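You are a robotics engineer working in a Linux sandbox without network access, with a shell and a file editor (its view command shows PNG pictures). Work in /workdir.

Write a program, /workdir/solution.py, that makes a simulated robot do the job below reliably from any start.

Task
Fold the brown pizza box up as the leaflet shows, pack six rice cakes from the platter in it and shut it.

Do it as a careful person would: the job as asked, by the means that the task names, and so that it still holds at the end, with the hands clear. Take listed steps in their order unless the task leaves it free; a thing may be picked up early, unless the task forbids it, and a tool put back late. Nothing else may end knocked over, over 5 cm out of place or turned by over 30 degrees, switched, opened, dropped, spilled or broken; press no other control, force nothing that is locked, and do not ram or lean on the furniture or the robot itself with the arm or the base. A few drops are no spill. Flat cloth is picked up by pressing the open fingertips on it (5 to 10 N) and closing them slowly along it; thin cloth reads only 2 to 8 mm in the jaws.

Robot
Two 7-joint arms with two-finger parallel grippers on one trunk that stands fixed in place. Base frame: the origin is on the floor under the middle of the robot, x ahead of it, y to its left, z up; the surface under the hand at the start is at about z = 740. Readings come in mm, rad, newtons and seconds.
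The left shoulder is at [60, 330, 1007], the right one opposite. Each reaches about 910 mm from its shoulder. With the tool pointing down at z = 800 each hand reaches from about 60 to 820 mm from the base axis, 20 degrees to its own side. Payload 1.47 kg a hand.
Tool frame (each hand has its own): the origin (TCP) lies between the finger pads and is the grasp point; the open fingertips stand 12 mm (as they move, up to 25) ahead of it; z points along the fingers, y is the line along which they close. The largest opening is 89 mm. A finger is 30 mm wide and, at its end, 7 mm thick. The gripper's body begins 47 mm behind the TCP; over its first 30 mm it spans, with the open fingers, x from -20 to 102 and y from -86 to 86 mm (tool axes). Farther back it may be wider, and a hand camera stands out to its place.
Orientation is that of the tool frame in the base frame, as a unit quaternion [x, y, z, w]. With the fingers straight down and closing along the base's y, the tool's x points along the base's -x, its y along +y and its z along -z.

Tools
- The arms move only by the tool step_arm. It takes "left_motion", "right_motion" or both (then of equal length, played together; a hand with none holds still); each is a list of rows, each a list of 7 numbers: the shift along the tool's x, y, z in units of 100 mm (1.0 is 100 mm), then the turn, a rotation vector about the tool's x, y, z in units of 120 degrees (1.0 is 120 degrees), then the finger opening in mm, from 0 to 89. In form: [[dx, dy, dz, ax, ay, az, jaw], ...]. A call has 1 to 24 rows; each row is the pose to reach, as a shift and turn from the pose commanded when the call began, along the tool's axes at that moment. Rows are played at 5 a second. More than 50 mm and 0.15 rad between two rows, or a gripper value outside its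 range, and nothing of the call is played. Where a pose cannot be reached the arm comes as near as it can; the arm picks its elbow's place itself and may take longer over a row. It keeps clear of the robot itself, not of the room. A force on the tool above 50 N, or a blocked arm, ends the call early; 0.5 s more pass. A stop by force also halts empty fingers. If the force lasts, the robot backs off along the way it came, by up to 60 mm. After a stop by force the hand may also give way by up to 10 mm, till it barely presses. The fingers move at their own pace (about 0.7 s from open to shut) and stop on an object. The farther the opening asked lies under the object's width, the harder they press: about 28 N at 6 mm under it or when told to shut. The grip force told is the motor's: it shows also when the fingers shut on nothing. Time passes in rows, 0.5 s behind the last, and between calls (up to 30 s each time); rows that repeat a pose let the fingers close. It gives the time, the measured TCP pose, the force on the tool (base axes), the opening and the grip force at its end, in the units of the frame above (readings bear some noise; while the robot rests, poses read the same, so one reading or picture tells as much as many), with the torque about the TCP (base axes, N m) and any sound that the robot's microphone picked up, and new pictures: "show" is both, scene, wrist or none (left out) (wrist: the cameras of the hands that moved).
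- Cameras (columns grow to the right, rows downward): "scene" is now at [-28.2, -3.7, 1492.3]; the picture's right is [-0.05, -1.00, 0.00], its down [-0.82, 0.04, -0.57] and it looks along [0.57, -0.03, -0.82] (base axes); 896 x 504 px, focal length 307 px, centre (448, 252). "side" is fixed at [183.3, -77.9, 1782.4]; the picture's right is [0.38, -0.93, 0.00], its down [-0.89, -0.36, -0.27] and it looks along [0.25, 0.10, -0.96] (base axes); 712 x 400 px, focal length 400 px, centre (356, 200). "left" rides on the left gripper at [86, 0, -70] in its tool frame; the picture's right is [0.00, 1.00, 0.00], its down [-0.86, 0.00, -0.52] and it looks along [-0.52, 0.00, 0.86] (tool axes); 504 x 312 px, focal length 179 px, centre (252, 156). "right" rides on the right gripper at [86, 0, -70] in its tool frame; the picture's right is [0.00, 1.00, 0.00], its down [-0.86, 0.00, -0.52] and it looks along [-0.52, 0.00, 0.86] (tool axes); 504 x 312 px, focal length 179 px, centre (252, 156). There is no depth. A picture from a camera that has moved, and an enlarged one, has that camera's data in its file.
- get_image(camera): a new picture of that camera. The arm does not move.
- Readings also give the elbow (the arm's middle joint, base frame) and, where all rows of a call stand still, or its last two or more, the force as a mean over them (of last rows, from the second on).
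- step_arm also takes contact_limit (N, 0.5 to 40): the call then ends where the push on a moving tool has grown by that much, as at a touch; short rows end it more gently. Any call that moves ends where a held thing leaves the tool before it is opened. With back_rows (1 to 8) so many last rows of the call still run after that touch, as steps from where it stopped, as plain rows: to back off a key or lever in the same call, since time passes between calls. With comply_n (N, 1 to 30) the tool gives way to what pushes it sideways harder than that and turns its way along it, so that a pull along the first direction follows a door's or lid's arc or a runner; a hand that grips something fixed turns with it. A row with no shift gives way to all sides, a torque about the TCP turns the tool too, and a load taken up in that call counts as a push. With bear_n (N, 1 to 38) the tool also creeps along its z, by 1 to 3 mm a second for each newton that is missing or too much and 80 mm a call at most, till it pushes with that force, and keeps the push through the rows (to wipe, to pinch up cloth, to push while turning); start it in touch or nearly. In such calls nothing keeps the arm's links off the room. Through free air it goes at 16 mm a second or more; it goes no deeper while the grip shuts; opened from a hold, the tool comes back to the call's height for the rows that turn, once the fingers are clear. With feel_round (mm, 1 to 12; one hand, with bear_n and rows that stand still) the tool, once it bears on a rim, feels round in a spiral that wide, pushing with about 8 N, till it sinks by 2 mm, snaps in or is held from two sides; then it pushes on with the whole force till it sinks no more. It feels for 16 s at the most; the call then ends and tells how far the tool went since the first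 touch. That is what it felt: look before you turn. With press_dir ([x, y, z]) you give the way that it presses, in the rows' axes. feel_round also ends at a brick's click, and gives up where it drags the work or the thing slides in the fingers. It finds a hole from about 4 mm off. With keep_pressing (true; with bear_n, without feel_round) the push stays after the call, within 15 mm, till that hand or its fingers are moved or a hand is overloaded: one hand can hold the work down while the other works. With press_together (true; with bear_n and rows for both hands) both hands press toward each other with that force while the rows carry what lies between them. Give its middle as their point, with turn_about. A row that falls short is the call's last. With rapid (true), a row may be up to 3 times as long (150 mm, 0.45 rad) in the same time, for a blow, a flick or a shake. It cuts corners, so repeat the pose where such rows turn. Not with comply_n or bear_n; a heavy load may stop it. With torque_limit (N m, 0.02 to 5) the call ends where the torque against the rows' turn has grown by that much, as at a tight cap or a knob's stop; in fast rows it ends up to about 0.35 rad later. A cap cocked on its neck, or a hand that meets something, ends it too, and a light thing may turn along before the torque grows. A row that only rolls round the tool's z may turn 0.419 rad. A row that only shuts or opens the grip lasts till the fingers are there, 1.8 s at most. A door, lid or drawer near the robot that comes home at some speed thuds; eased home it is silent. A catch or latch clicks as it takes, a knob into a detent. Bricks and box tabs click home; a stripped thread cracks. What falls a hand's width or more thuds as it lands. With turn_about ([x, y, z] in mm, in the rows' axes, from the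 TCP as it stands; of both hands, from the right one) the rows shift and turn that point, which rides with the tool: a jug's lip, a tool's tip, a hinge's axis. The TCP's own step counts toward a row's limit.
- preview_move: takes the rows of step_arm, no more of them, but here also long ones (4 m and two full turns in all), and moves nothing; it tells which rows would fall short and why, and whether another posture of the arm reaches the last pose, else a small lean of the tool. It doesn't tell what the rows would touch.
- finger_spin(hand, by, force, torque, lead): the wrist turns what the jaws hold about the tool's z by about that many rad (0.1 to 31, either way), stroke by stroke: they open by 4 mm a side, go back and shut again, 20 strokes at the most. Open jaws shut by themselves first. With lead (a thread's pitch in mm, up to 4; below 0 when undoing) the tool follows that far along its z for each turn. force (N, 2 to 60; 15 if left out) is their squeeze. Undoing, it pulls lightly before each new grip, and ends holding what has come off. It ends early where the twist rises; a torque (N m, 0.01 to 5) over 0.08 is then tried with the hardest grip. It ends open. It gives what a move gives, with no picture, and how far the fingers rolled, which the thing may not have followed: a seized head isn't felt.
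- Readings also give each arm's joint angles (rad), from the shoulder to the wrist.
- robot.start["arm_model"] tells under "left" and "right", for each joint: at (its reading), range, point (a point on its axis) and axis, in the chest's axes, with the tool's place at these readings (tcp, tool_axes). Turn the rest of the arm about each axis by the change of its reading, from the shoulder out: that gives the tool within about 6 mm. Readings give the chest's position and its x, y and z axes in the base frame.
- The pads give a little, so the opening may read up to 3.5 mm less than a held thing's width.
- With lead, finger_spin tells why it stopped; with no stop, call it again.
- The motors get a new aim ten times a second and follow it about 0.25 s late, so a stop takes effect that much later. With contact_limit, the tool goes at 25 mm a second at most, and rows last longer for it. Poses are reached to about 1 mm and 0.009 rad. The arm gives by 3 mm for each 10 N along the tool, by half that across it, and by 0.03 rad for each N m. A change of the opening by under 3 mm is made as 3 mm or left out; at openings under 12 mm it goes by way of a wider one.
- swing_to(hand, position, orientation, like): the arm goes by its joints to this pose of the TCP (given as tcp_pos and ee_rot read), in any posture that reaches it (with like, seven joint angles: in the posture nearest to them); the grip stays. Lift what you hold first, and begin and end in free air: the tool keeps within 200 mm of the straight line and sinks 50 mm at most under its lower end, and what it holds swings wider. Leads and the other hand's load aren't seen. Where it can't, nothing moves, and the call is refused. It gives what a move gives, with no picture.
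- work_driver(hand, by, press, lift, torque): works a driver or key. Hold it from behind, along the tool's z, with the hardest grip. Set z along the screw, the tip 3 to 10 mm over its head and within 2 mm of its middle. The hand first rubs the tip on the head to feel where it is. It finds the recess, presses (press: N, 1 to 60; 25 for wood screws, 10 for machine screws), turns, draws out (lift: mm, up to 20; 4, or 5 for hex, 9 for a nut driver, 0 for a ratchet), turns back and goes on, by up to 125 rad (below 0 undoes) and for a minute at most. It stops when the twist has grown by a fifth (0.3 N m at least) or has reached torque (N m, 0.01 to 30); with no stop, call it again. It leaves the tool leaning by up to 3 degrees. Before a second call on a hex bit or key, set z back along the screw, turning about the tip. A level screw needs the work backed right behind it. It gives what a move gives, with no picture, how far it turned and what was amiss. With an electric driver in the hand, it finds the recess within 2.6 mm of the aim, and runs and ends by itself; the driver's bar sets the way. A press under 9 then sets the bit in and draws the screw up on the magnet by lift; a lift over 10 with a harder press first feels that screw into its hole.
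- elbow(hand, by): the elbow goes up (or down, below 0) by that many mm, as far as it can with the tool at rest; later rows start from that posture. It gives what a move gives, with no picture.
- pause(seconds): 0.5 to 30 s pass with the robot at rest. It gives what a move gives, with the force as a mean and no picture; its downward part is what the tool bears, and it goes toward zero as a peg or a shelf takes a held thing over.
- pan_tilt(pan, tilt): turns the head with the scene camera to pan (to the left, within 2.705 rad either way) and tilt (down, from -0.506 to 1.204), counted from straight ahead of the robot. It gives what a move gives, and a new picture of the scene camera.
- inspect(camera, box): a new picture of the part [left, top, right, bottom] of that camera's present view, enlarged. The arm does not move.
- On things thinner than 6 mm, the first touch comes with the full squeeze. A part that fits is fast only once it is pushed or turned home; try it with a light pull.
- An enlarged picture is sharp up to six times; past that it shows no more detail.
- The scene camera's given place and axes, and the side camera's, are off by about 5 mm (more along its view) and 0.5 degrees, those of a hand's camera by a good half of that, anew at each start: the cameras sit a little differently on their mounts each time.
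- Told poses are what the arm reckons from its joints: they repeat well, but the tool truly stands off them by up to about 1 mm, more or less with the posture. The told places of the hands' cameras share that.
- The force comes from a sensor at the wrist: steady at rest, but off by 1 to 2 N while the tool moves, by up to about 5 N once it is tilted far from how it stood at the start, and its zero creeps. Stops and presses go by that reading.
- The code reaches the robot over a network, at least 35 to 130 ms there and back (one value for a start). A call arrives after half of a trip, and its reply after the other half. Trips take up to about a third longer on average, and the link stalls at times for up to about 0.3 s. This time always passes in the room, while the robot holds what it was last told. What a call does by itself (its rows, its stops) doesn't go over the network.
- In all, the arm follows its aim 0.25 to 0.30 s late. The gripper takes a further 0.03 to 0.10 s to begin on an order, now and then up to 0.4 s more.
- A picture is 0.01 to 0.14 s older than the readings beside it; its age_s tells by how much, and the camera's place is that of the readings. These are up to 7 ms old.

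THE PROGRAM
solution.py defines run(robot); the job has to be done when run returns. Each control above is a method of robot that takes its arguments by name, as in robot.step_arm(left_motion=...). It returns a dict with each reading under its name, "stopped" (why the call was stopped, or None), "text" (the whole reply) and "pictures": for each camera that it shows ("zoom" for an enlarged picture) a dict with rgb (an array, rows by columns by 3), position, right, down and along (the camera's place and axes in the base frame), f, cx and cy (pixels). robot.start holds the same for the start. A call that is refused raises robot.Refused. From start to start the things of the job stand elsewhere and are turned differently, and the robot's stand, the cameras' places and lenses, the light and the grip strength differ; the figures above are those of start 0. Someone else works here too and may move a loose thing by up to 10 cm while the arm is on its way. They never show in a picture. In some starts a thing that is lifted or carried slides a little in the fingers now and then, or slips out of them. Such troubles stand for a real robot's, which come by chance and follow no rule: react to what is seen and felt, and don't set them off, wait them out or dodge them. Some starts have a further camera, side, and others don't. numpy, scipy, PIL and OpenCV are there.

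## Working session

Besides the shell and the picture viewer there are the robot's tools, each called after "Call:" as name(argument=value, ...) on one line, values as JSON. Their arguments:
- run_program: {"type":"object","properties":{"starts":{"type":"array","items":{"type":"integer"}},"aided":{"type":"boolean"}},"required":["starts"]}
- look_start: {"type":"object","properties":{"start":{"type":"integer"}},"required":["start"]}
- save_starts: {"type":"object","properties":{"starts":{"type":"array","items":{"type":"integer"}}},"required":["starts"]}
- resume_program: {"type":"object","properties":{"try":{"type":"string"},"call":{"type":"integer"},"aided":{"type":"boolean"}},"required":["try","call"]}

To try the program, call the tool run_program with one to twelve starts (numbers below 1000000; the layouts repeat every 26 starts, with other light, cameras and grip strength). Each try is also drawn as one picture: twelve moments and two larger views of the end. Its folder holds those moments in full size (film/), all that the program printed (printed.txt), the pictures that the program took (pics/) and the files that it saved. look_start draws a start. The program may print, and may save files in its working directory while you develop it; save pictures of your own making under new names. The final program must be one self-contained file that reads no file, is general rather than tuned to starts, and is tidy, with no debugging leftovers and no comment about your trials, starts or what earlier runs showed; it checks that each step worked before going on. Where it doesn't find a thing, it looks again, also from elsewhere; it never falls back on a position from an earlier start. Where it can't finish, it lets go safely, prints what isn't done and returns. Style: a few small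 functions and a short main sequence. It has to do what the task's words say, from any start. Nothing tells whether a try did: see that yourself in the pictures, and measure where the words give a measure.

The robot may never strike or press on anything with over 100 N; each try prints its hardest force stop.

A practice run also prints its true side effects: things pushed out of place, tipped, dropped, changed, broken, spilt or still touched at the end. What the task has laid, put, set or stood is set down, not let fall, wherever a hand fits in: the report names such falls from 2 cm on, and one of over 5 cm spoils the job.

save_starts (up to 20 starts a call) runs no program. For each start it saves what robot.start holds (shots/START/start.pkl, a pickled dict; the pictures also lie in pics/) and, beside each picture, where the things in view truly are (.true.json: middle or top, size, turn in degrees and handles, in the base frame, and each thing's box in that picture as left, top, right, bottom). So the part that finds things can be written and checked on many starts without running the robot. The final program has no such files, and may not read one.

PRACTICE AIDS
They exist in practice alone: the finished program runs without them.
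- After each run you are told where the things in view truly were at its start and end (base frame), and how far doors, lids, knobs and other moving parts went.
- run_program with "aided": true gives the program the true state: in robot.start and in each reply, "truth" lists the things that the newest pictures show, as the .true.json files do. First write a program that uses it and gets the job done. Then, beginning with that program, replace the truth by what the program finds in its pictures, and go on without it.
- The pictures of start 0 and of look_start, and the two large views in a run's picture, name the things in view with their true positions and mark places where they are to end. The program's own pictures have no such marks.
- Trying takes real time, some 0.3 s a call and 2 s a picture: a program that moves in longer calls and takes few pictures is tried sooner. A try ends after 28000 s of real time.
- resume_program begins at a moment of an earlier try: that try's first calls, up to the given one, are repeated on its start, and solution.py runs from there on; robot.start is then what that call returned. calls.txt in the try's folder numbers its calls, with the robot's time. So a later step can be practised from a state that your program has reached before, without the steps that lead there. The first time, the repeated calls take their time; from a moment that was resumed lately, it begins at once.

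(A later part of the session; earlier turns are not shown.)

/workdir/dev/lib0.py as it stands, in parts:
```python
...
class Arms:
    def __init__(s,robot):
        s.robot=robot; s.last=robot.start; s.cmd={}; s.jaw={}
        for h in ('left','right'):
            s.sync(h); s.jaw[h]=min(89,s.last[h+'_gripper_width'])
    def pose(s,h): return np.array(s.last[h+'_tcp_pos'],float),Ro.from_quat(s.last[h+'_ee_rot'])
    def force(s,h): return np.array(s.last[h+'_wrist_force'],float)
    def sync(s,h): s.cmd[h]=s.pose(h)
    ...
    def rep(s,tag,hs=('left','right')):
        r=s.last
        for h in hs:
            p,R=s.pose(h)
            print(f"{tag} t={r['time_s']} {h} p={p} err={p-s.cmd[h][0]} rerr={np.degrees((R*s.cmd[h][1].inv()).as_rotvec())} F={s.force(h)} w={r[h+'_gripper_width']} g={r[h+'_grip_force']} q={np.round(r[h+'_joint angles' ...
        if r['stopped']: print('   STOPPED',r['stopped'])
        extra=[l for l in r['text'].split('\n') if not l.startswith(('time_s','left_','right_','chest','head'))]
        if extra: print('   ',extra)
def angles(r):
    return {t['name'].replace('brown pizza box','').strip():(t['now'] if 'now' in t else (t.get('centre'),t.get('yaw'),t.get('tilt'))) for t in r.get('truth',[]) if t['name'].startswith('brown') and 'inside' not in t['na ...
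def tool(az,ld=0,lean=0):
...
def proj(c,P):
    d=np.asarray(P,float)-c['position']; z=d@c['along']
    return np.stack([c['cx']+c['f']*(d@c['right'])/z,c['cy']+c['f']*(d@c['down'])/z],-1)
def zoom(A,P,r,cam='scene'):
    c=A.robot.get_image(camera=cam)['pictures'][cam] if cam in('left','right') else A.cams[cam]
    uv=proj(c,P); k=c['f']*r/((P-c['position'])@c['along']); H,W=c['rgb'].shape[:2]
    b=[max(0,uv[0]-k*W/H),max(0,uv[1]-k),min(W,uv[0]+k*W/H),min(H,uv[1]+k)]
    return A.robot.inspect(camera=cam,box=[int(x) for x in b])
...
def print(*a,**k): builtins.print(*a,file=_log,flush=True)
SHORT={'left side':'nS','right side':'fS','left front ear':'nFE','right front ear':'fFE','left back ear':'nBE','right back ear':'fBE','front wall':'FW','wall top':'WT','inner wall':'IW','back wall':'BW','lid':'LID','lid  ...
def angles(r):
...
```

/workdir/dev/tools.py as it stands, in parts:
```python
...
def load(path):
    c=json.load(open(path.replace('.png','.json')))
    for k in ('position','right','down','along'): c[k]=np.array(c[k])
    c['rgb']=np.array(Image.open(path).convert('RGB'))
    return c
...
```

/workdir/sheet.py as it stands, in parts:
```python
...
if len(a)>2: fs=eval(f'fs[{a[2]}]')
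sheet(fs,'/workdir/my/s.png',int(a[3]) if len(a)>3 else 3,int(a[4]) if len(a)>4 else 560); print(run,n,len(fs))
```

```bash
mkdir -p /workdir/dev && cd /workdir/dev && cat > sim.py <<'E'
"""Local stand-in for the robot: my own rough model, for debugging motions."""
import numpy as np, mujoco, pickle, cv2
from scipy.spatial.transform import Rotation as Ro
from scipy.spatial import ConvexHull
def mir(p): return [(-a,b) for a,b in p]
def sym(p): return p+mir(p)[::-1]
WING=[(82,147.5),(90.5,149.7),(98.5,155.5),(107.5,165.7),(116,179),(124,192),(124,289),(82,305)]
FE=[(89.5,-88),(134,-88),(134,-127),(124,-147),(89.5,-147)]
BE=[(89.5,88),(134,88),(134,124),(124,144),(89.5,144)]
SW=[(86.5,-88),(136.5,-88),(136.5,88),(86.5,88)]
# name: parent, pivot, axis, outline, crease length, long name
PAN={'box':(None,(0,0),None,sym([(86.5,-91.5),(86.5,91.5)]),0,''),
'nS':('box',(-86.5,0),(0,1,0),mir(SW),176,'left side'),'fS':('box',(86.5,0),(0,-1,0),SW,176,'right side'),
'nFE':('nS',(-112,-88),(-1,0,0),mir(FE),44.5,'left front ear'),'fFE':('fS',(112,-88),(-1,0,0),FE,44.5,'right front ear'),
'nBE':('nS',(-112,88),(1,0,0),mir(BE),44.5,'left back ear'),'fBE':('fS',(112,88),(1,0,0),BE,44.5,'right back ear'),
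'FW':('box',(0,-91.5),(-1,0,0),sym([(87,-91.5),(87,-141.5)]),174,'front wall'),
'WT':('FW',(0,-141.5),(-1,0,0),sym([(83,-141.5),(83,-148.5)]),166,'wall top'),
'IW':('WT',(0,-148.5),(-1,0,0),sym([(83,-148.5),(81,-195.5)]),166,'inner wall'),
'BW':('box',(0,91.5),(1,0,0),sym([(86.5,91.5),(86.5,141.5)]),173,'back wall'),
'LID':('BW',(0,141.5),(1,0,0),sym([(82,141.5),(82,314)]),164,'lid'),
'nW':('LID',(-82,226),(0,1,0),mir(WING),158,'left lid wing'),'fW':('LID',(82,226),(0,-1,0),WING,158,'right lid wing'),
'FL':('LID',(0,314),(1,0,0),sym([(77,314),(65.5,354)]),154,'lid flap')}
def tip(w): return np.interp(w,[0,15,30,45,60,75,89],[24.2,24.9,24.8,23.4,20.7,17,12.1])
def f(a): return ' '.join(f'{x:.6g}' for x in np.ravel(a))
def boxv(x,y,z): return [(a,b,c) for a in x for b in y for c in z]
class Refused(Exception): pass
class Kin:
    def __init__(s,m,z0=1007):
        s.q0=np.array(m['at']); s.lim=np.array(m['range']); s.pt=np.array(m['point'])+[0,0,z0]; s.ax=np.array(m['axis']); s.ax/=np.linalg.norm(s.ax,axis=1)[:,None]
        s.tcp=np.array(m['tcp'])+[0,0,z0]; s.R=Ro.from_matrix(np.array(m['tool_axes']).T).as_matrix()
    def fk(s,q):
        R=np.eye(3); t=np.zeros(3); P=[];A=[]
        for p,a,d in zip(s.pt,s.ax,q-s.q0):
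            P.append(R@p+t); A.append(R@a); r=cv2.Rodrigues(a*d)[0]; t=t+R@(p-r@p); R=R@r
        return R@s.tcp+t,R@s.R,np.array(P),np.array(A)
    def ik(s,q,p,R,n=40,pref=None):
        q=q.copy()
        for i in range(n):
            p1,R1,P,A=s.fk(q); e=np.r_[(p-p1)/300,cv2.Rodrigues(R@R1.T)[0].ravel()]
            if np.abs(e).max()<3e-4 and (pref is None or i>0): break
            J=np.vstack([np.cross(A,p1-P).T/300,A.T]); Ji=J.T@np.linalg.inv(J@J.T+1e-3*np.eye(6)); d=Ji@e
            if pref is not None and i<n/2: d+=(np.eye(7)-Ji@J)@((pref-q)*[0,0,1,0,0,0,0])*0.05
            q=np.clip(q+d*min(1,.3/max(1e-9,np.abs(d).max())),s.lim[:,0]+.03,s.lim[:,1]-.03)
        return q,np.linalg.norm(e[:3])*300,np.degrees(np.linalg.norm(e[3:]))
def segdist(a,b,c,d):
    t=np.linspace(0,1,12)[:,None]; return np.linalg.norm((a+(b-a)*t)[:,None]-(c+(d-c)*t)[None],axis=2).min()
class Robot:
    Refused=Refused
    def __init__(s,start=0,mu=.5,mut=.48,My=.24,back=.5,seed=0,cake_kg=.05,verbose=True,pictures=False,shift=(0,0,0)):
        import json
        st=pickle.load(open(f'/workdir/shots/{start}/start.pkl','rb')); tr=json.load(open(f'/workdir/shots/{start}/pics/000_scene.true.json'))+json.load(open(f'/workdir/shots/{start}/pics/000_side.true.json'))
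        B=[t for t in tr if t['name']=='brown pizza box'][0]['centre']; PL=[t for t in tr if t['name']=='platter'][0]['centre']
        s.edge=PL[0]-200; s.st=st; s.rng=np.random.default_rng(seed); s.verbose=verbose; s.pictures=pictures; s.back=back; s.PL=PL
        meshes={}; s.draw=[]
        def geom(name,v,col,extra='',collide=True):
            v=np.array(v,float)/1000; meshes[name]=v; s.draw.append((name,v,col))
            return f'<geom name="{name}" type="mesh" mesh="{name}" {extra}/>'
        def bgeom(name,x,y,z,col,extra=''):
            c=np.array([np.mean(x),np.mean(y),np.mean(z)])/1000; h=np.abs([np.diff(x),np.diff(y),np.diff(z)]).ravel()/2000
            s.draw.append((name,np.array(boxv(x,y,z))/1000,col)); return f'<geom name="{name}" type="box" pos="{f(c)}" size="{f(h)}" {extra}/>'
        def panel(n):
            par,piv,ax,out,L,_=PAN[n]; o=np.array(out)-piv
            ex=f'density="245" friction="{mu} .005 .0001"'; col=(170,135,90)
            if len(o)==4 and len(set(o[:,0]))==2: g=bgeom(n,(o[:,0].min(),o[:,0].max()),(o[:,1].min(),o[:,1].max()),(-1.5,1.5),col,ex)
            else: g=geom(n,[(a,b,c) for a,b in o for c in(-1.5,1.5)],col,ex)
            kids=''.join(panel(k) for k in PAN if PAN[k][0]==n)
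            if par is None: return f'<body name="box" pos="{(B[0]+shift[0])/1000} {(B[1]+shift[1])/1000} .7415" euler="0 0 {shift[2]}"><freejoint name="box"/>{g}{kids}</body>'
            pos=(np.array(piv)-PAN[par][1])/1000
            return f'<body name="{n}" pos="{f(pos)} 0"><joint name="{n}" axis="{f(ax)}" damping="{L*1.5e-5}" armature="{L*3e-7}" range="-90 178"/>{g}{kids}</body>'
        def hand(h):
            ex=f'contype="2" conaffinity="1" mass="0" friction="{mu} .005 .0001"'; k=(45,45,48); t=''
            for i,sg in enumerate((-1,1)):
                pl=[(x,sg*y,z) for x in(-15,15) for y,z in((0,-39),(0,-2),(2,0),(7,0),(7,-39))]
                t+=f'<body name="{h}f{i}" gravcomp="1"><inertial pos="0 0 0" mass=".1" diaginertia="1e-4 1e-4 1e-4"/><joint name="{h}f{i}" type="slide" axis="0 {sg} 0" range="0 .0445" damping="60" armature="1"/>'+geom(f'{h}p{i}',pl,k,ex)+bgeom(f'{h}c{i}',(-8.5,8.5),(sg*3,sg*13),(-45,-8),k,ex)+geom(f'{h}l{i}',[(x,sg*y,z) for x in(-15,15) for y,z in((2,-42),(17,-42),(41,-62),(41,-72),(6,-72))],k,ex)+'</body>'
            t+=bgeom(f'{h}palm',(-22,22),(-48,48),(-100,-47),(200,200,205),ex)+bgeom(f'{h}body',(-38,38),(-48,48),(-250,-85),(225,225,228),ex)+bgeom(f'{h}cam',(72,102),(-22,22),(-95,-58),k,ex)+bgeom(f'{h}stalk',(20,90),(-10,10),(-115,-90),k,ex)+bgeom(f'{h}bb',(-55,-35),(-15,15),(-100,-72),k,ex)
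            return f'<body name="{h}" gravcomp="1"><joint type="free" name="{h}"/><inertial pos="0 0 0" mass="2" diaginertia=".02 .02 .02"/>{t}</body>'
        w=bgeom('table',(s.edge,s.edge+700),(B[1]-640,B[1]+570),(720,740),(200,200,190),f'friction="{mut} .005 .0001" priority="1"')
        w+=f'<body name="platter" pos="{PL[0]/1000} {PL[1]/1000} .74"><freejoint/>'+bgeom('pl',(-117,117),(-75,75),(0,4),(120,120,125),'density="2500"')+''.join(bgeom(f'pl{i}',x,y,(4,12),(120,120,125),'mass="0"') for i,(x,y) in enumerate([((-117,117),(73,75)),((-117,117),(-75,-73)),((115,117),(-75,75)),((-117,-115),(-75,75))]))+'</body>'
        for i in range(6): w+=f'<body name="cake{i}" pos="{(PL[0]+75*(i//2-1))/1000} {(PL[1]+37*(i%2*2-1))/1000} .758" euler="0 0 {-90+s.rng.uniform(-4,4)}"><freejoint/>'+bgeom(f'cake{i}',(-22,22),(-20,20),(-14,14),(240,236,225),f'mass="{cake_kg}" friction=".6 .005 .0001"')+bgeom(f'st{i}',(-10,10),(-10,10),(14,14.2),(120,30,35),'contype="0" conaffinity="0" mass="0"')+'</body>'
        w+=panel('box')+hand('left')+hand('right')
        xml=f'''<mujoco><option timestep=".001" cone="elliptic" impratio="5" integrator="implicitfast"><flag multiccd="enable"/></option><default><geom solref=".004 1" solimp=".97 .995 .0005" friction=".4 .005 .0001"/></default>
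        <asset>{''.join(f'<mesh name="{n}" vertex="{f(v)}"/>' for n,v in meshes.items())}</asset><worldbody>{w}</worldbody>
        <contact><exclude body1="FW" body2="IW"/></contact>
        <equality>{''.join(f'<joint joint1="{h}f0" joint2="{h}f1" solref=".004 1"/>' for h in('left','right'))}<connect name="latch" site1="a" site2="b" active="false" solref=".005 1"/></equality></mujoco>'''
        xml=xml.replace('<joint name="IW"','<site name="a" pos="0 -.05 0"/><joint name="IW"').replace('<freejoint name="box"/>','<freejoint name="box"/><site name="b" pos="0 -.0845 0"/>')
        s.m=m=mujoco.MjModel.from_xml_string(xml); s.d=d=mujoco.MjData(m)
        s.J=[n for n in PAN if n!='box']; s.jid=[m.joint(n).id for n in s.J]; s.qa=m.jnt_qposadr[s.jid]; s.My=np.array([My*PAN[n][4]/176 for n in s.J]); s.rest=np.zeros(len(s.J)); s.el=np.full(len(s.J),np.radians(14))
        s.H={}
        for h in('left','right'):
            j=m.joint(h); a=j.qposadr[0]; v=j.dofadr[0]; p=np.array(st[h+'_tcp_pos']); R=Ro.from_quat(st[h+'_ee_rot'])
            d.qpos[a:a+3]=p/1000; d.qpos[a+3:a+7]=np.roll(R.as_quat(),1); m.dof_damping[v:v+3]=200; m.dof_damping[v+3:v+6]=2.5
            fa=[m.joint(f'{h}f{i}').qposadr[0] for i in(0,1)]; d.qpos[fa]=.0444
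            s.H[h]=dict(a=a,v=v,b=m.body(h).id,cmd=(p,R),aim=[p/1000,np.roll(R.as_quat(),1)],lag=[p/1000,np.roll(R.as_quat(),1)],jaw=88.7,ja=88.7,fa=fa,fv=[m.joint(f'{h}f{i}').dofadr[0] for i in(0,1)],fb=[m.body(f'{h}f{i}').id for i in(0,1)],kin=Kin(st['arm_model'][h]),q=np.array(st[h+'_joint angles']),g=0)
        s.faces=[]
        for n,v,col in s.draw:
            hl=ConvexHull(v); eq=np.unique(np.round(hl.equations,5)+0.,axis=0)
            for e in eq:
                pts=v[np.abs(v@e[:3]+e[3])<2e-5]
                if len(pts)<3: continue
                c=pts.mean(0); x=pts[0]-c; y=np.cross(e[:3],x); s.faces.append((m.geom(n).bodyid[0],pts[np.argsort(np.arctan2((pts-c)@y,(pts-c)@x))]*1000,e[:3],col))
        s.film=[]; s.said=set(); s.maxF=0; s.sound=''; s.hist=[]; s.near=1e9
        s.run(.1); s.d.time=0; s.start=s.reply(show=['scene','left','right']); s.start['arm_model']=st['arm_model']
    def say(s,key,t):
        if s.verbose and (key,int(s.d.time/3)) not in s.said: s.said.add((key,int(s.d.time/3))); print(f'  [sim {s.d.time:.1f}]',t)
    def run(s,T):
        m,d=s.m,s.d; r=np.zeros(3)
        for _ in range(int(round(T/.005))):
            for h,H in s.H.items():
                a=H['a']; L=H['lag']; L[0]=L[0]+(H['aim'][0]-L[0])*.045; q=H['aim'][1]; q=q*np.sign(q@L[1]); q=L[1]+(q-L[1])*.045; L[1]=q/np.sqrt(q@q)
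                mujoco.mju_subQuat(r,L[1],d.qpos[a+3:a+7]); v=H['v']
                d.qfrc_applied[v:v+3]=2500*(L[0]-d.qpos[a:a+3]); d.qfrc_applied[v+3:v+6]=33*r
                w=d.qpos[H['fa'][0]]*2000; H['ja']+=min(.65,max(-.65,H['jaw']-H['ja']))
                g=max(-24,min(24,(H['ja']-w-(3 if H['jaw']<1 else 0))*9)); H['g']=-g; d.qfrc_applied[H['fv']]=g; m.body_pos[H['fb'],2]=tip(w)/1000
            th=d.qpos[s.qa]; up=th-s.rest>s.el
            s.el=np.where(up,np.maximum(s.el,s.back*th+.035),s.el); s.rest=np.clip(s.rest,th-s.el,th+s.el)
            m.qpos_spring[s.qa]=s.rest; m.jnt_stiffness[s.jid]=s.My/s.el
            mujoco.mj_step(m,d,5)
            if not d.eq_active[2] and np.linalg.norm(d.site_xpos[0]-d.site_xpos[1])<.002: d.eq_active[2]=1; s.sound='click'
    def pose(s,h): a=s.H[h]['a']; return s.d.qpos[a:a+3]*1000,Ro.from_quat(np.roll(s.d.qpos[a+3:a+7],-1))
    def force(s,h): v=s.H[h]['v']; return s.d.qfrc_constraint[v:v+3].copy()
    def angles(s): return {n:np.degrees(s.d.qpos[a]) for n,a in zip(s.J,s.qa)}
    def truth(s):
        out=[]
        def body(n,name):
            b=s.d.body(n); R=b.xmat.reshape(3,3); return dict(name=name,centre=np.round(b.xpos*1000,1).tolist(),yaw=round(np.degrees(np.arctan2(R[1,0],R[0,0])),1),tilt=round(np.degrees(np.arccos(min(1,R[2,2])))))
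        out.append(body('box','brown pizza box')); p=body('platter','platter'); p['yaw']-=90; out.append(p); out+=[body(f'cake{i}','rice cake') for i in range(6)]
        return out+[dict(name='brown pizza box '+PAN[n][5],now=a) for n,a in s.angles().items()]
    def cam(s,n):
        if n in s.H:
            p,R=s.pose(n); return dict(position=p+R.apply([86,0,-70]),right=R.apply([0,1,0]),down=R.apply([-.856,0,-.517]),along=R.apply([-.517,0,.856]),f=179,cx=252,cy=156,size=(504,312))
        c={k:v for k,v in s.st['pictures'][n].items() if k!='rgb'}; c['size']=s.st['pictures'][n]['rgb'].shape[1::-1]; return c
    def render(s,c,lines=True):
        W,H=c['size']; img=np.full((H,W,3),70,np.uint8); zb=np.zeros((H,W),np.float32); M=np.array([c['right'],c['down'],c['along']])
        for b,pts,n,col in s.faces:
            R=s.d.xmat[b].reshape(3,3); P=(pts@R.T+s.d.xpos[b]*1000-c['position'])@M.T; nw=R@n; nc=M@nw; k=nc@P[0]
            if k>=0 or P[:,2].max()<16: continue
            if P[:,2].min()<15:
                Q=[]
                for a,e in zip(P,np.roll(P,-1,0)):
                    if a[2]>=15: Q.append(a)
                    if (a[2]>=15)!=(e[2]>=15): Q.append(a+(e-a)*(15-a[2])/(e[2]-a[2]))
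                P=np.array(Q)
            uv=P[:,:2]/P[:,2:]*c['f']+[c['cx'],c['cy']]-.5; lo=np.maximum(0,np.floor(uv.min(0))).astype(int); hi=np.minimum([W,H],np.ceil(uv.max(0))+1).astype(int)
            if (hi<=lo).any(): continue
            mk=np.zeros((hi-lo)[::-1],np.uint8); poly=np.round((uv-lo)*16).astype(np.int32); cv2.fillConvexPoly(mk,poly,1,8,4)
            if lines: cv2.polylines(mk,[poly],True,2,1,8,4)
            iz=(nc[0]*(np.arange(lo[0],hi[0])+.5-c['cx'])[None]/c['f']+nc[1]*(np.arange(lo[1],hi[1])+.5-c['cy'])[:,None]/c['f']+nc[2])/k
            iz=np.clip(iz,1/P[:,2].max(),1/P[:,2].min()); sl=np.s_[lo[1]:hi[1],lo[0]:hi[0]]; ok=(mk>0)&(iz>zb[sl]); zb[sl][ok]=iz[ok]
            cc=np.array(col)*(.72+.28*(nw@[-.35,.25,.9])); img[sl][ok]=cc; img[sl][ok&(mk==2)]=cc*.55
        return img
    def view(s,az=200,el=30,dist=900,at=None,size=(440,330),f=800):
        at=s.d.body('box').xpos*1000+[0,0,60] if at is None else np.array(at); a,e=np.radians([az,el]); al=-np.array([np.cos(a)*np.cos(e),np.sin(a)*np.cos(e),np.sin(e)]); r=np.cross(al,[0,0,1]); r/=np.linalg.norm(r)
        return s.render(dict(position=at-al*dist,right=r,down=np.cross(al,r),along=al,f=f,cx=size[0]/2,cy=size[1]/2,size=size))
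    def reply(s,stopped=None,show=()):
        r=dict(stopped=stopped,text=f'sound: {s.sound}' if s.sound else '',time_s=round(s.d.time,1),pictures={},truth=s.truth()); s.sound=''
        for h,H in s.H.items():
            p,R=s.pose(h); r.update({h+'_tcp_pos':p.round(1).tolist(),h+'_ee_rot':R.as_quat().tolist(),h+'_wrist_force':s.force(h).round(1).tolist(),h+'_gripper_width':round(s.d.qpos[H['fa'][0]]*2000,1),h+'_grip_force':round(max(0,H['g']),1),h+'_joint angles':H['q'].round(3).tolist()})
        for n in show:
            c=s.cam(n); c['rgb']=s.render(c,False) if s.pictures else np.zeros(c['size'][::-1]+(3,),np.uint8); r['pictures'][n]=c
        return r
    def check(s):
        m,d=s.m,s.d; fr=np.zeros(6)
        for i,c in enumerate(d.contact):
            a,b=sorted([m.geom(c.geom1).name,m.geom(c.geom2).name],key=lambda n:not n.startswith(('left','right')))
            if a.startswith(('left','right')):
                part=a.replace('left','').replace('right','')
                if part not in('p0','p1','c0','c1') or b.startswith('pl') or b=='table':
                    mujoco.mj_contactForce(m,d,i,fr)
                    if fr[0]>.3: s.say((a,b),f'{a} touches {b} {fr[0]:.1f} N')
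        gs={h:[g for g in range(m.ngeom) if m.geom(g).name.startswith(h)] for h in s.H}
        if np.linalg.norm(s.pose('left')[0]-s.pose('right')[0])<260:
            dm=min((mujoco.mj_geomDistance(m,d,a,b,.03,None),a,b) for a in gs['left'] for b in gs['right']); s.near=min(s.near,dm[0]*1000)
            if dm[0]<.02: s.say('hh',f'hands {dm[0]*1000:.0f} mm apart: {m.geom(dm[1]).name} {m.geom(dm[2]).name}')
        L,R=[H['kin'].fk(H['q'])[2][[3,4,6]] for H in s.H.values()]
        dd=min(segdist(L[i],L[i+1],R[j],R[j+1]) for i in(0,1) for j in(0,1))
        if dd<125: s.say('aa',f'arm axes {dd:.0f} mm apart')
    def aim(s,h,p,R): s.H[h]['aim']=[p/1000,np.roll(R.as_quat(),1)]
    def step_arm(s,left_motion=None,right_motion=None,show='none',contact_limit=None,rapid=False,**kw):
        M={h:np.array(v,float) for h,v in(('left',left_motion),('right',right_motion)) if v is not None}; n=len(next(iter(M.values()))); k=3 if rapid else 1
        if not 1<=n<=24 or any(len(v)!=n for v in M.values()): raise Refused('rows')
        P={}
        for h,v in M.items():
            p0,R0=s.H[h]['cmd']; P[h]=[(p0,R0)]+[(p0+R0.apply(r[:3]*100),R0*Ro.from_rotvec(r[3:6]*np.radians(120))) for r in v]
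            if v[:,6].min()<0 or v[:,6].max()>89: raise Refused('jaw')
            for (a,A),(b,Bq) in zip(P[h],P[h][1:]):
                rv=(A.inv()*Bq).as_rotvec()
                if np.linalg.norm(a-b)>50.01*k or np.linalg.norm(rv)>(.419 if np.abs(rv[:2]).max()<1e-3 and k==1 else .1501*k): raise Refused(f'row too long {np.linalg.norm(a-b):.0f} {np.linalg.norm(rv):.3f}')
        s.run(.06); F0={h:s.force(h) for h in M}; stop=None
        for i in range(n):
            T=.2
            for h in M:
                H=s.H[h]; H['q'],ep,er=H['kin'].ik(H['q'],P[h][i+1][0],P[h][i+1][1].as_matrix(),pref=np.zeros(7))
                if ep>1 or er>.5: s.say('ik'+h,f'{h} UNREACHABLE by {ep:.0f} mm {er:.0f} deg at {P[h][i+1][0].round()} q={H["q"].round(2)}')
                d=np.linalg.norm(P[h][i+1][0]-P[h][i][0])
                if contact_limit: T=max(T,d/25)
                if d<1e-6 and (P[h][i+1][1]*P[h][i][1].inv()).magnitude()<1e-6 and M[h][i,6]!=H['jaw']: T=max(T,abs(M[h][i,6]-H['jaw'])/130+.15)
                H['jaw']=M[h][i,6]
            K=int(round(T/.04)); rv={h:(P[h][i][1].inv()*P[h][i+1][1]).as_rotvec() for h in M}
            for j in range(1,K+1):
                for h in M: s.aim(h,P[h][i][0]+(P[h][i+1][0]-P[h][i][0])*j/K,P[h][i][1]*Ro.from_rotvec(rv[h]*j/K))
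                s.run(.04)
                for h in s.H:
                    F=s.force(h); s.maxF=max(s.maxF,np.linalg.norm(F))
                    if np.linalg.norm(F)>50: stop=f'force on {h}'
                    if contact_limit and h in M and np.linalg.norm(F-F0[h])>contact_limit: stop='contact'
                if stop: break
            s.check(); s.hist.append((s.d.time,s.d.qpos.copy(),s.m.body_pos.copy()))
            if stop: break
        for h in M:
            s.H[h]['cmd']=s.pose(h) if stop else P[h][-1]; s.H[h]['cmd']=(s.H[h]['cmd'][0].copy(),s.H[h]['cmd'][1]); s.aim(h,*s.H[h]['cmd'])
        s.run(.5); s.hist.append((s.d.time,s.d.qpos.copy(),s.m.body_pos.copy()))
        return s.reply(stop,{'none':[],'scene':['scene'],'wrist':list(M),'both':['scene',*M]}[show])
    def swing_to(s,hand,position,orientation,like=None):
        H=s.H[hand]; p=np.array(position,float); R=Ro.from_quat(orientation); best=[]
        for q7 in(None,-2.5,0,2.5):
            q=np.array(like if like is not None else H['q'],float); q0=q.copy(); q[6]=q[6] if q7 is None else q7
            q,ep,er=H['kin'].ik(q,p,R.as_matrix(),200)
            if ep<1 and er<.5: best.append((np.linalg.norm(q-q0),q))
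        if not best: raise Refused('unreachable')
        q1=min(best,key=lambda b:b[0])[1]; K=int(max(25,np.abs(q1-H['q']).max()*25))
        for j in range(1,K+1):
            a,A,_,_=H['kin'].fk(H['q']+(q1-H['q'])*j/K); s.aim(hand,a,Ro.from_matrix(A)); s.run(.04)
        H['q']=q1; H['cmd']=(p,R); s.aim(hand,p,R); s.run(.5); return s.reply()
    def pause(s,seconds): s.run(seconds); return s.reply()
    def get_image(s,camera): s.run(.08); return s.reply(show=[camera])
    def inspect(s,camera,box):
        c=s.cam(camera); k=c['size'][0]/(box[2]-box[0]); c.update(f=c['f']*k,cx=(c['cx']-box[0])*k,cy=(c['cy']-box[1])*k,size=(c['size'][0],int((box[3]-box[1])*k)))
        c['rgb']=s.render(c,False) if s.pictures else np.zeros(c['size'][::-1]+(3,),np.uint8); r=s.reply(); r['pictures']['zoom']=c; return r
    def sheet(s,t0=0,t1=1e9,n=12,cols=4,out='/workdir/my/s.png',**kw):
        from PIL import Image
        hs=[h for h in s.hist if t0<=h[0]<=t1]; keep=s.d.qpos.copy(); ims=[]
        for i in np.linspace(0,len(hs)-1,n).round().astype(int):
            t,q,bp=hs[i]; s.d.qpos[:]=q; s.m.body_pos[:]=bp; mujoco.mj_kinematics(s.m,s.d); im=s.view(**kw); cv2.putText(im,f'{t:.1f}',(4,16),0,.55,(255,255,0),2); ims.append(im)
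        s.d.qpos[:]=keep; mujoco.mj_kinematics(s.m,s.d)
        Image.fromarray(np.vstack([np.hstack(ims[i:i+cols]) for i in range(0,n,cols)])).save(out)
E
cat > t0.py <<'E'
import sys,time; sys.path.insert(0,'/workdir/dev')
from sim import *
t=time.time(); r=Robot(0); print(time.time()-t, r.m.body_subtreemass[r.m.body('box').id])
t=time.time(); x=r.step_arm(left_motion=[[0,0,.2*k,0,0,0,0] for k in range(1,12)]); print(time.time()-t,x['time_s'],x['left_tcp_pos'],x['truth'][0])
r.sheet(n=2,cols=2,dist=1300)
k=r.H['left']['kin']; print(k.fk(k.q0)[:2])
E
python3 t0.py
```

```text
Traceback (most recent call last):
  File "/workdir/dev/t0.py", line 3, in <module>
    t=time.time(); r=Robot(0); print(time.time()-t, r.m.body_subtreemass[r.m.body('box').id])
                     ~~~~~^^^
  File "/workdir/dev/sim.py", line 51, in __init__
    st=pickle.load(open(f'/workdir/shots/{start}/start.pkl','rb')); tr=json.load(open(f'/workdir/shots/{start}/pics/000_scene.true.json'))+json.load(open(f'/workdir/shots/{start}/pics/000_side.true.json'))
                                                                       ~~~~~~~~~~~~~~~~~~~~~~~~~~~~~~~~~~~~~~~~~~~~~~~~~~~~~~~~~~~~~~~~~~~^~~~~~~~~~~~~~~~~~~~~~~~~~~~~~~~~~~~~~~~~~~~~~~~~~~~~~~~~~~~~~~~~~~
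TypeError: unsupported operand type(s) for +: 'dict' and 'dict'
```

View /workdir/my/s.png

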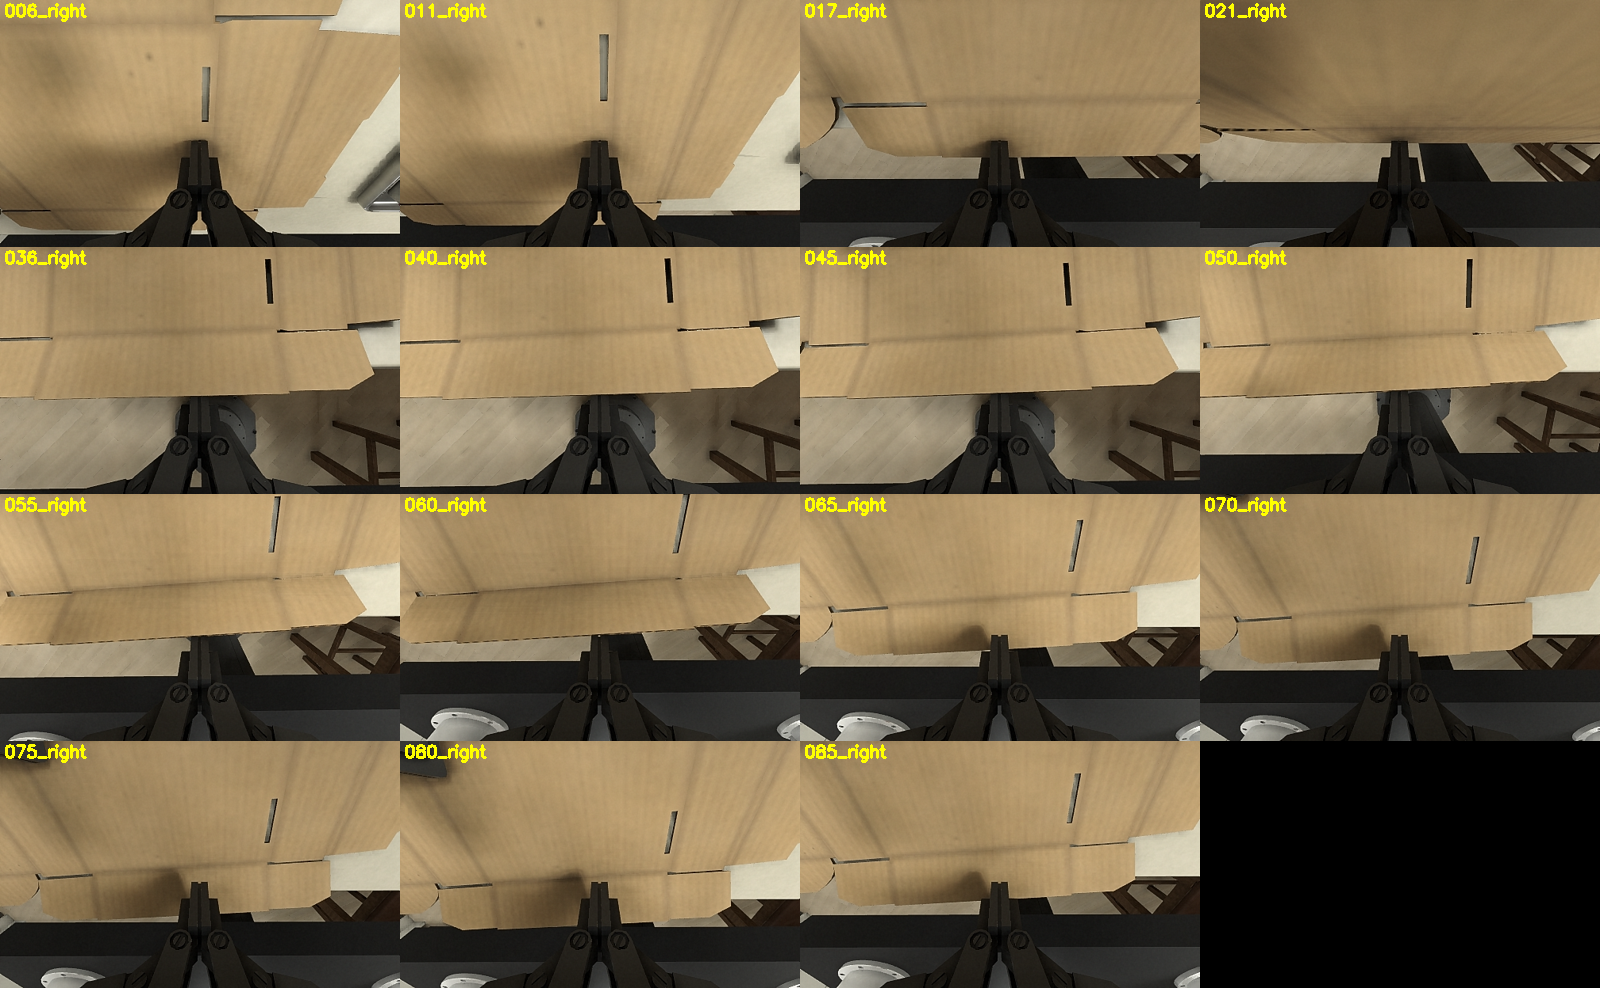

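```bash
cd /workdir/dev && python3 -c "
import json; d=json.load(open('/workdir/shots/0/pics/000_scene.true.json')); print(d.keys())" && sed -i "s/000_scene.true.json'))+json.load(open(f'\/workdir\/shots\/{start}\/pics\/000_side.true.json'))/000_scene.true.json'))['things']+json.load(open(f'\/workdir\/shots\/{start}\/pics\/000_side.true.json'))['things']/" sim.py && python3 t0.py
```

```text
dict_keys(['time_s', 'things'])
0.09708786010742188 0.09591415591819707
0.6945559978485107 2.8 [386.9, 60.1, 845.6] {'name': 'brown pizza box', 'centre': [463.0, 117.0, 741.5], 'yaw': np.float64(0.0), 'tilt': 0}
(array([ 387. ,   60.2, 1065.5]), array([[-9.99999640e-01, -5.99969781e-04, -6.00029781e-04],
       [-6.00029781e-04,  9.99999815e-01,  9.98199636e-05],
       [ 5.99969781e-04,  1.00179963e-04, -9.99999815e-01]]))
```

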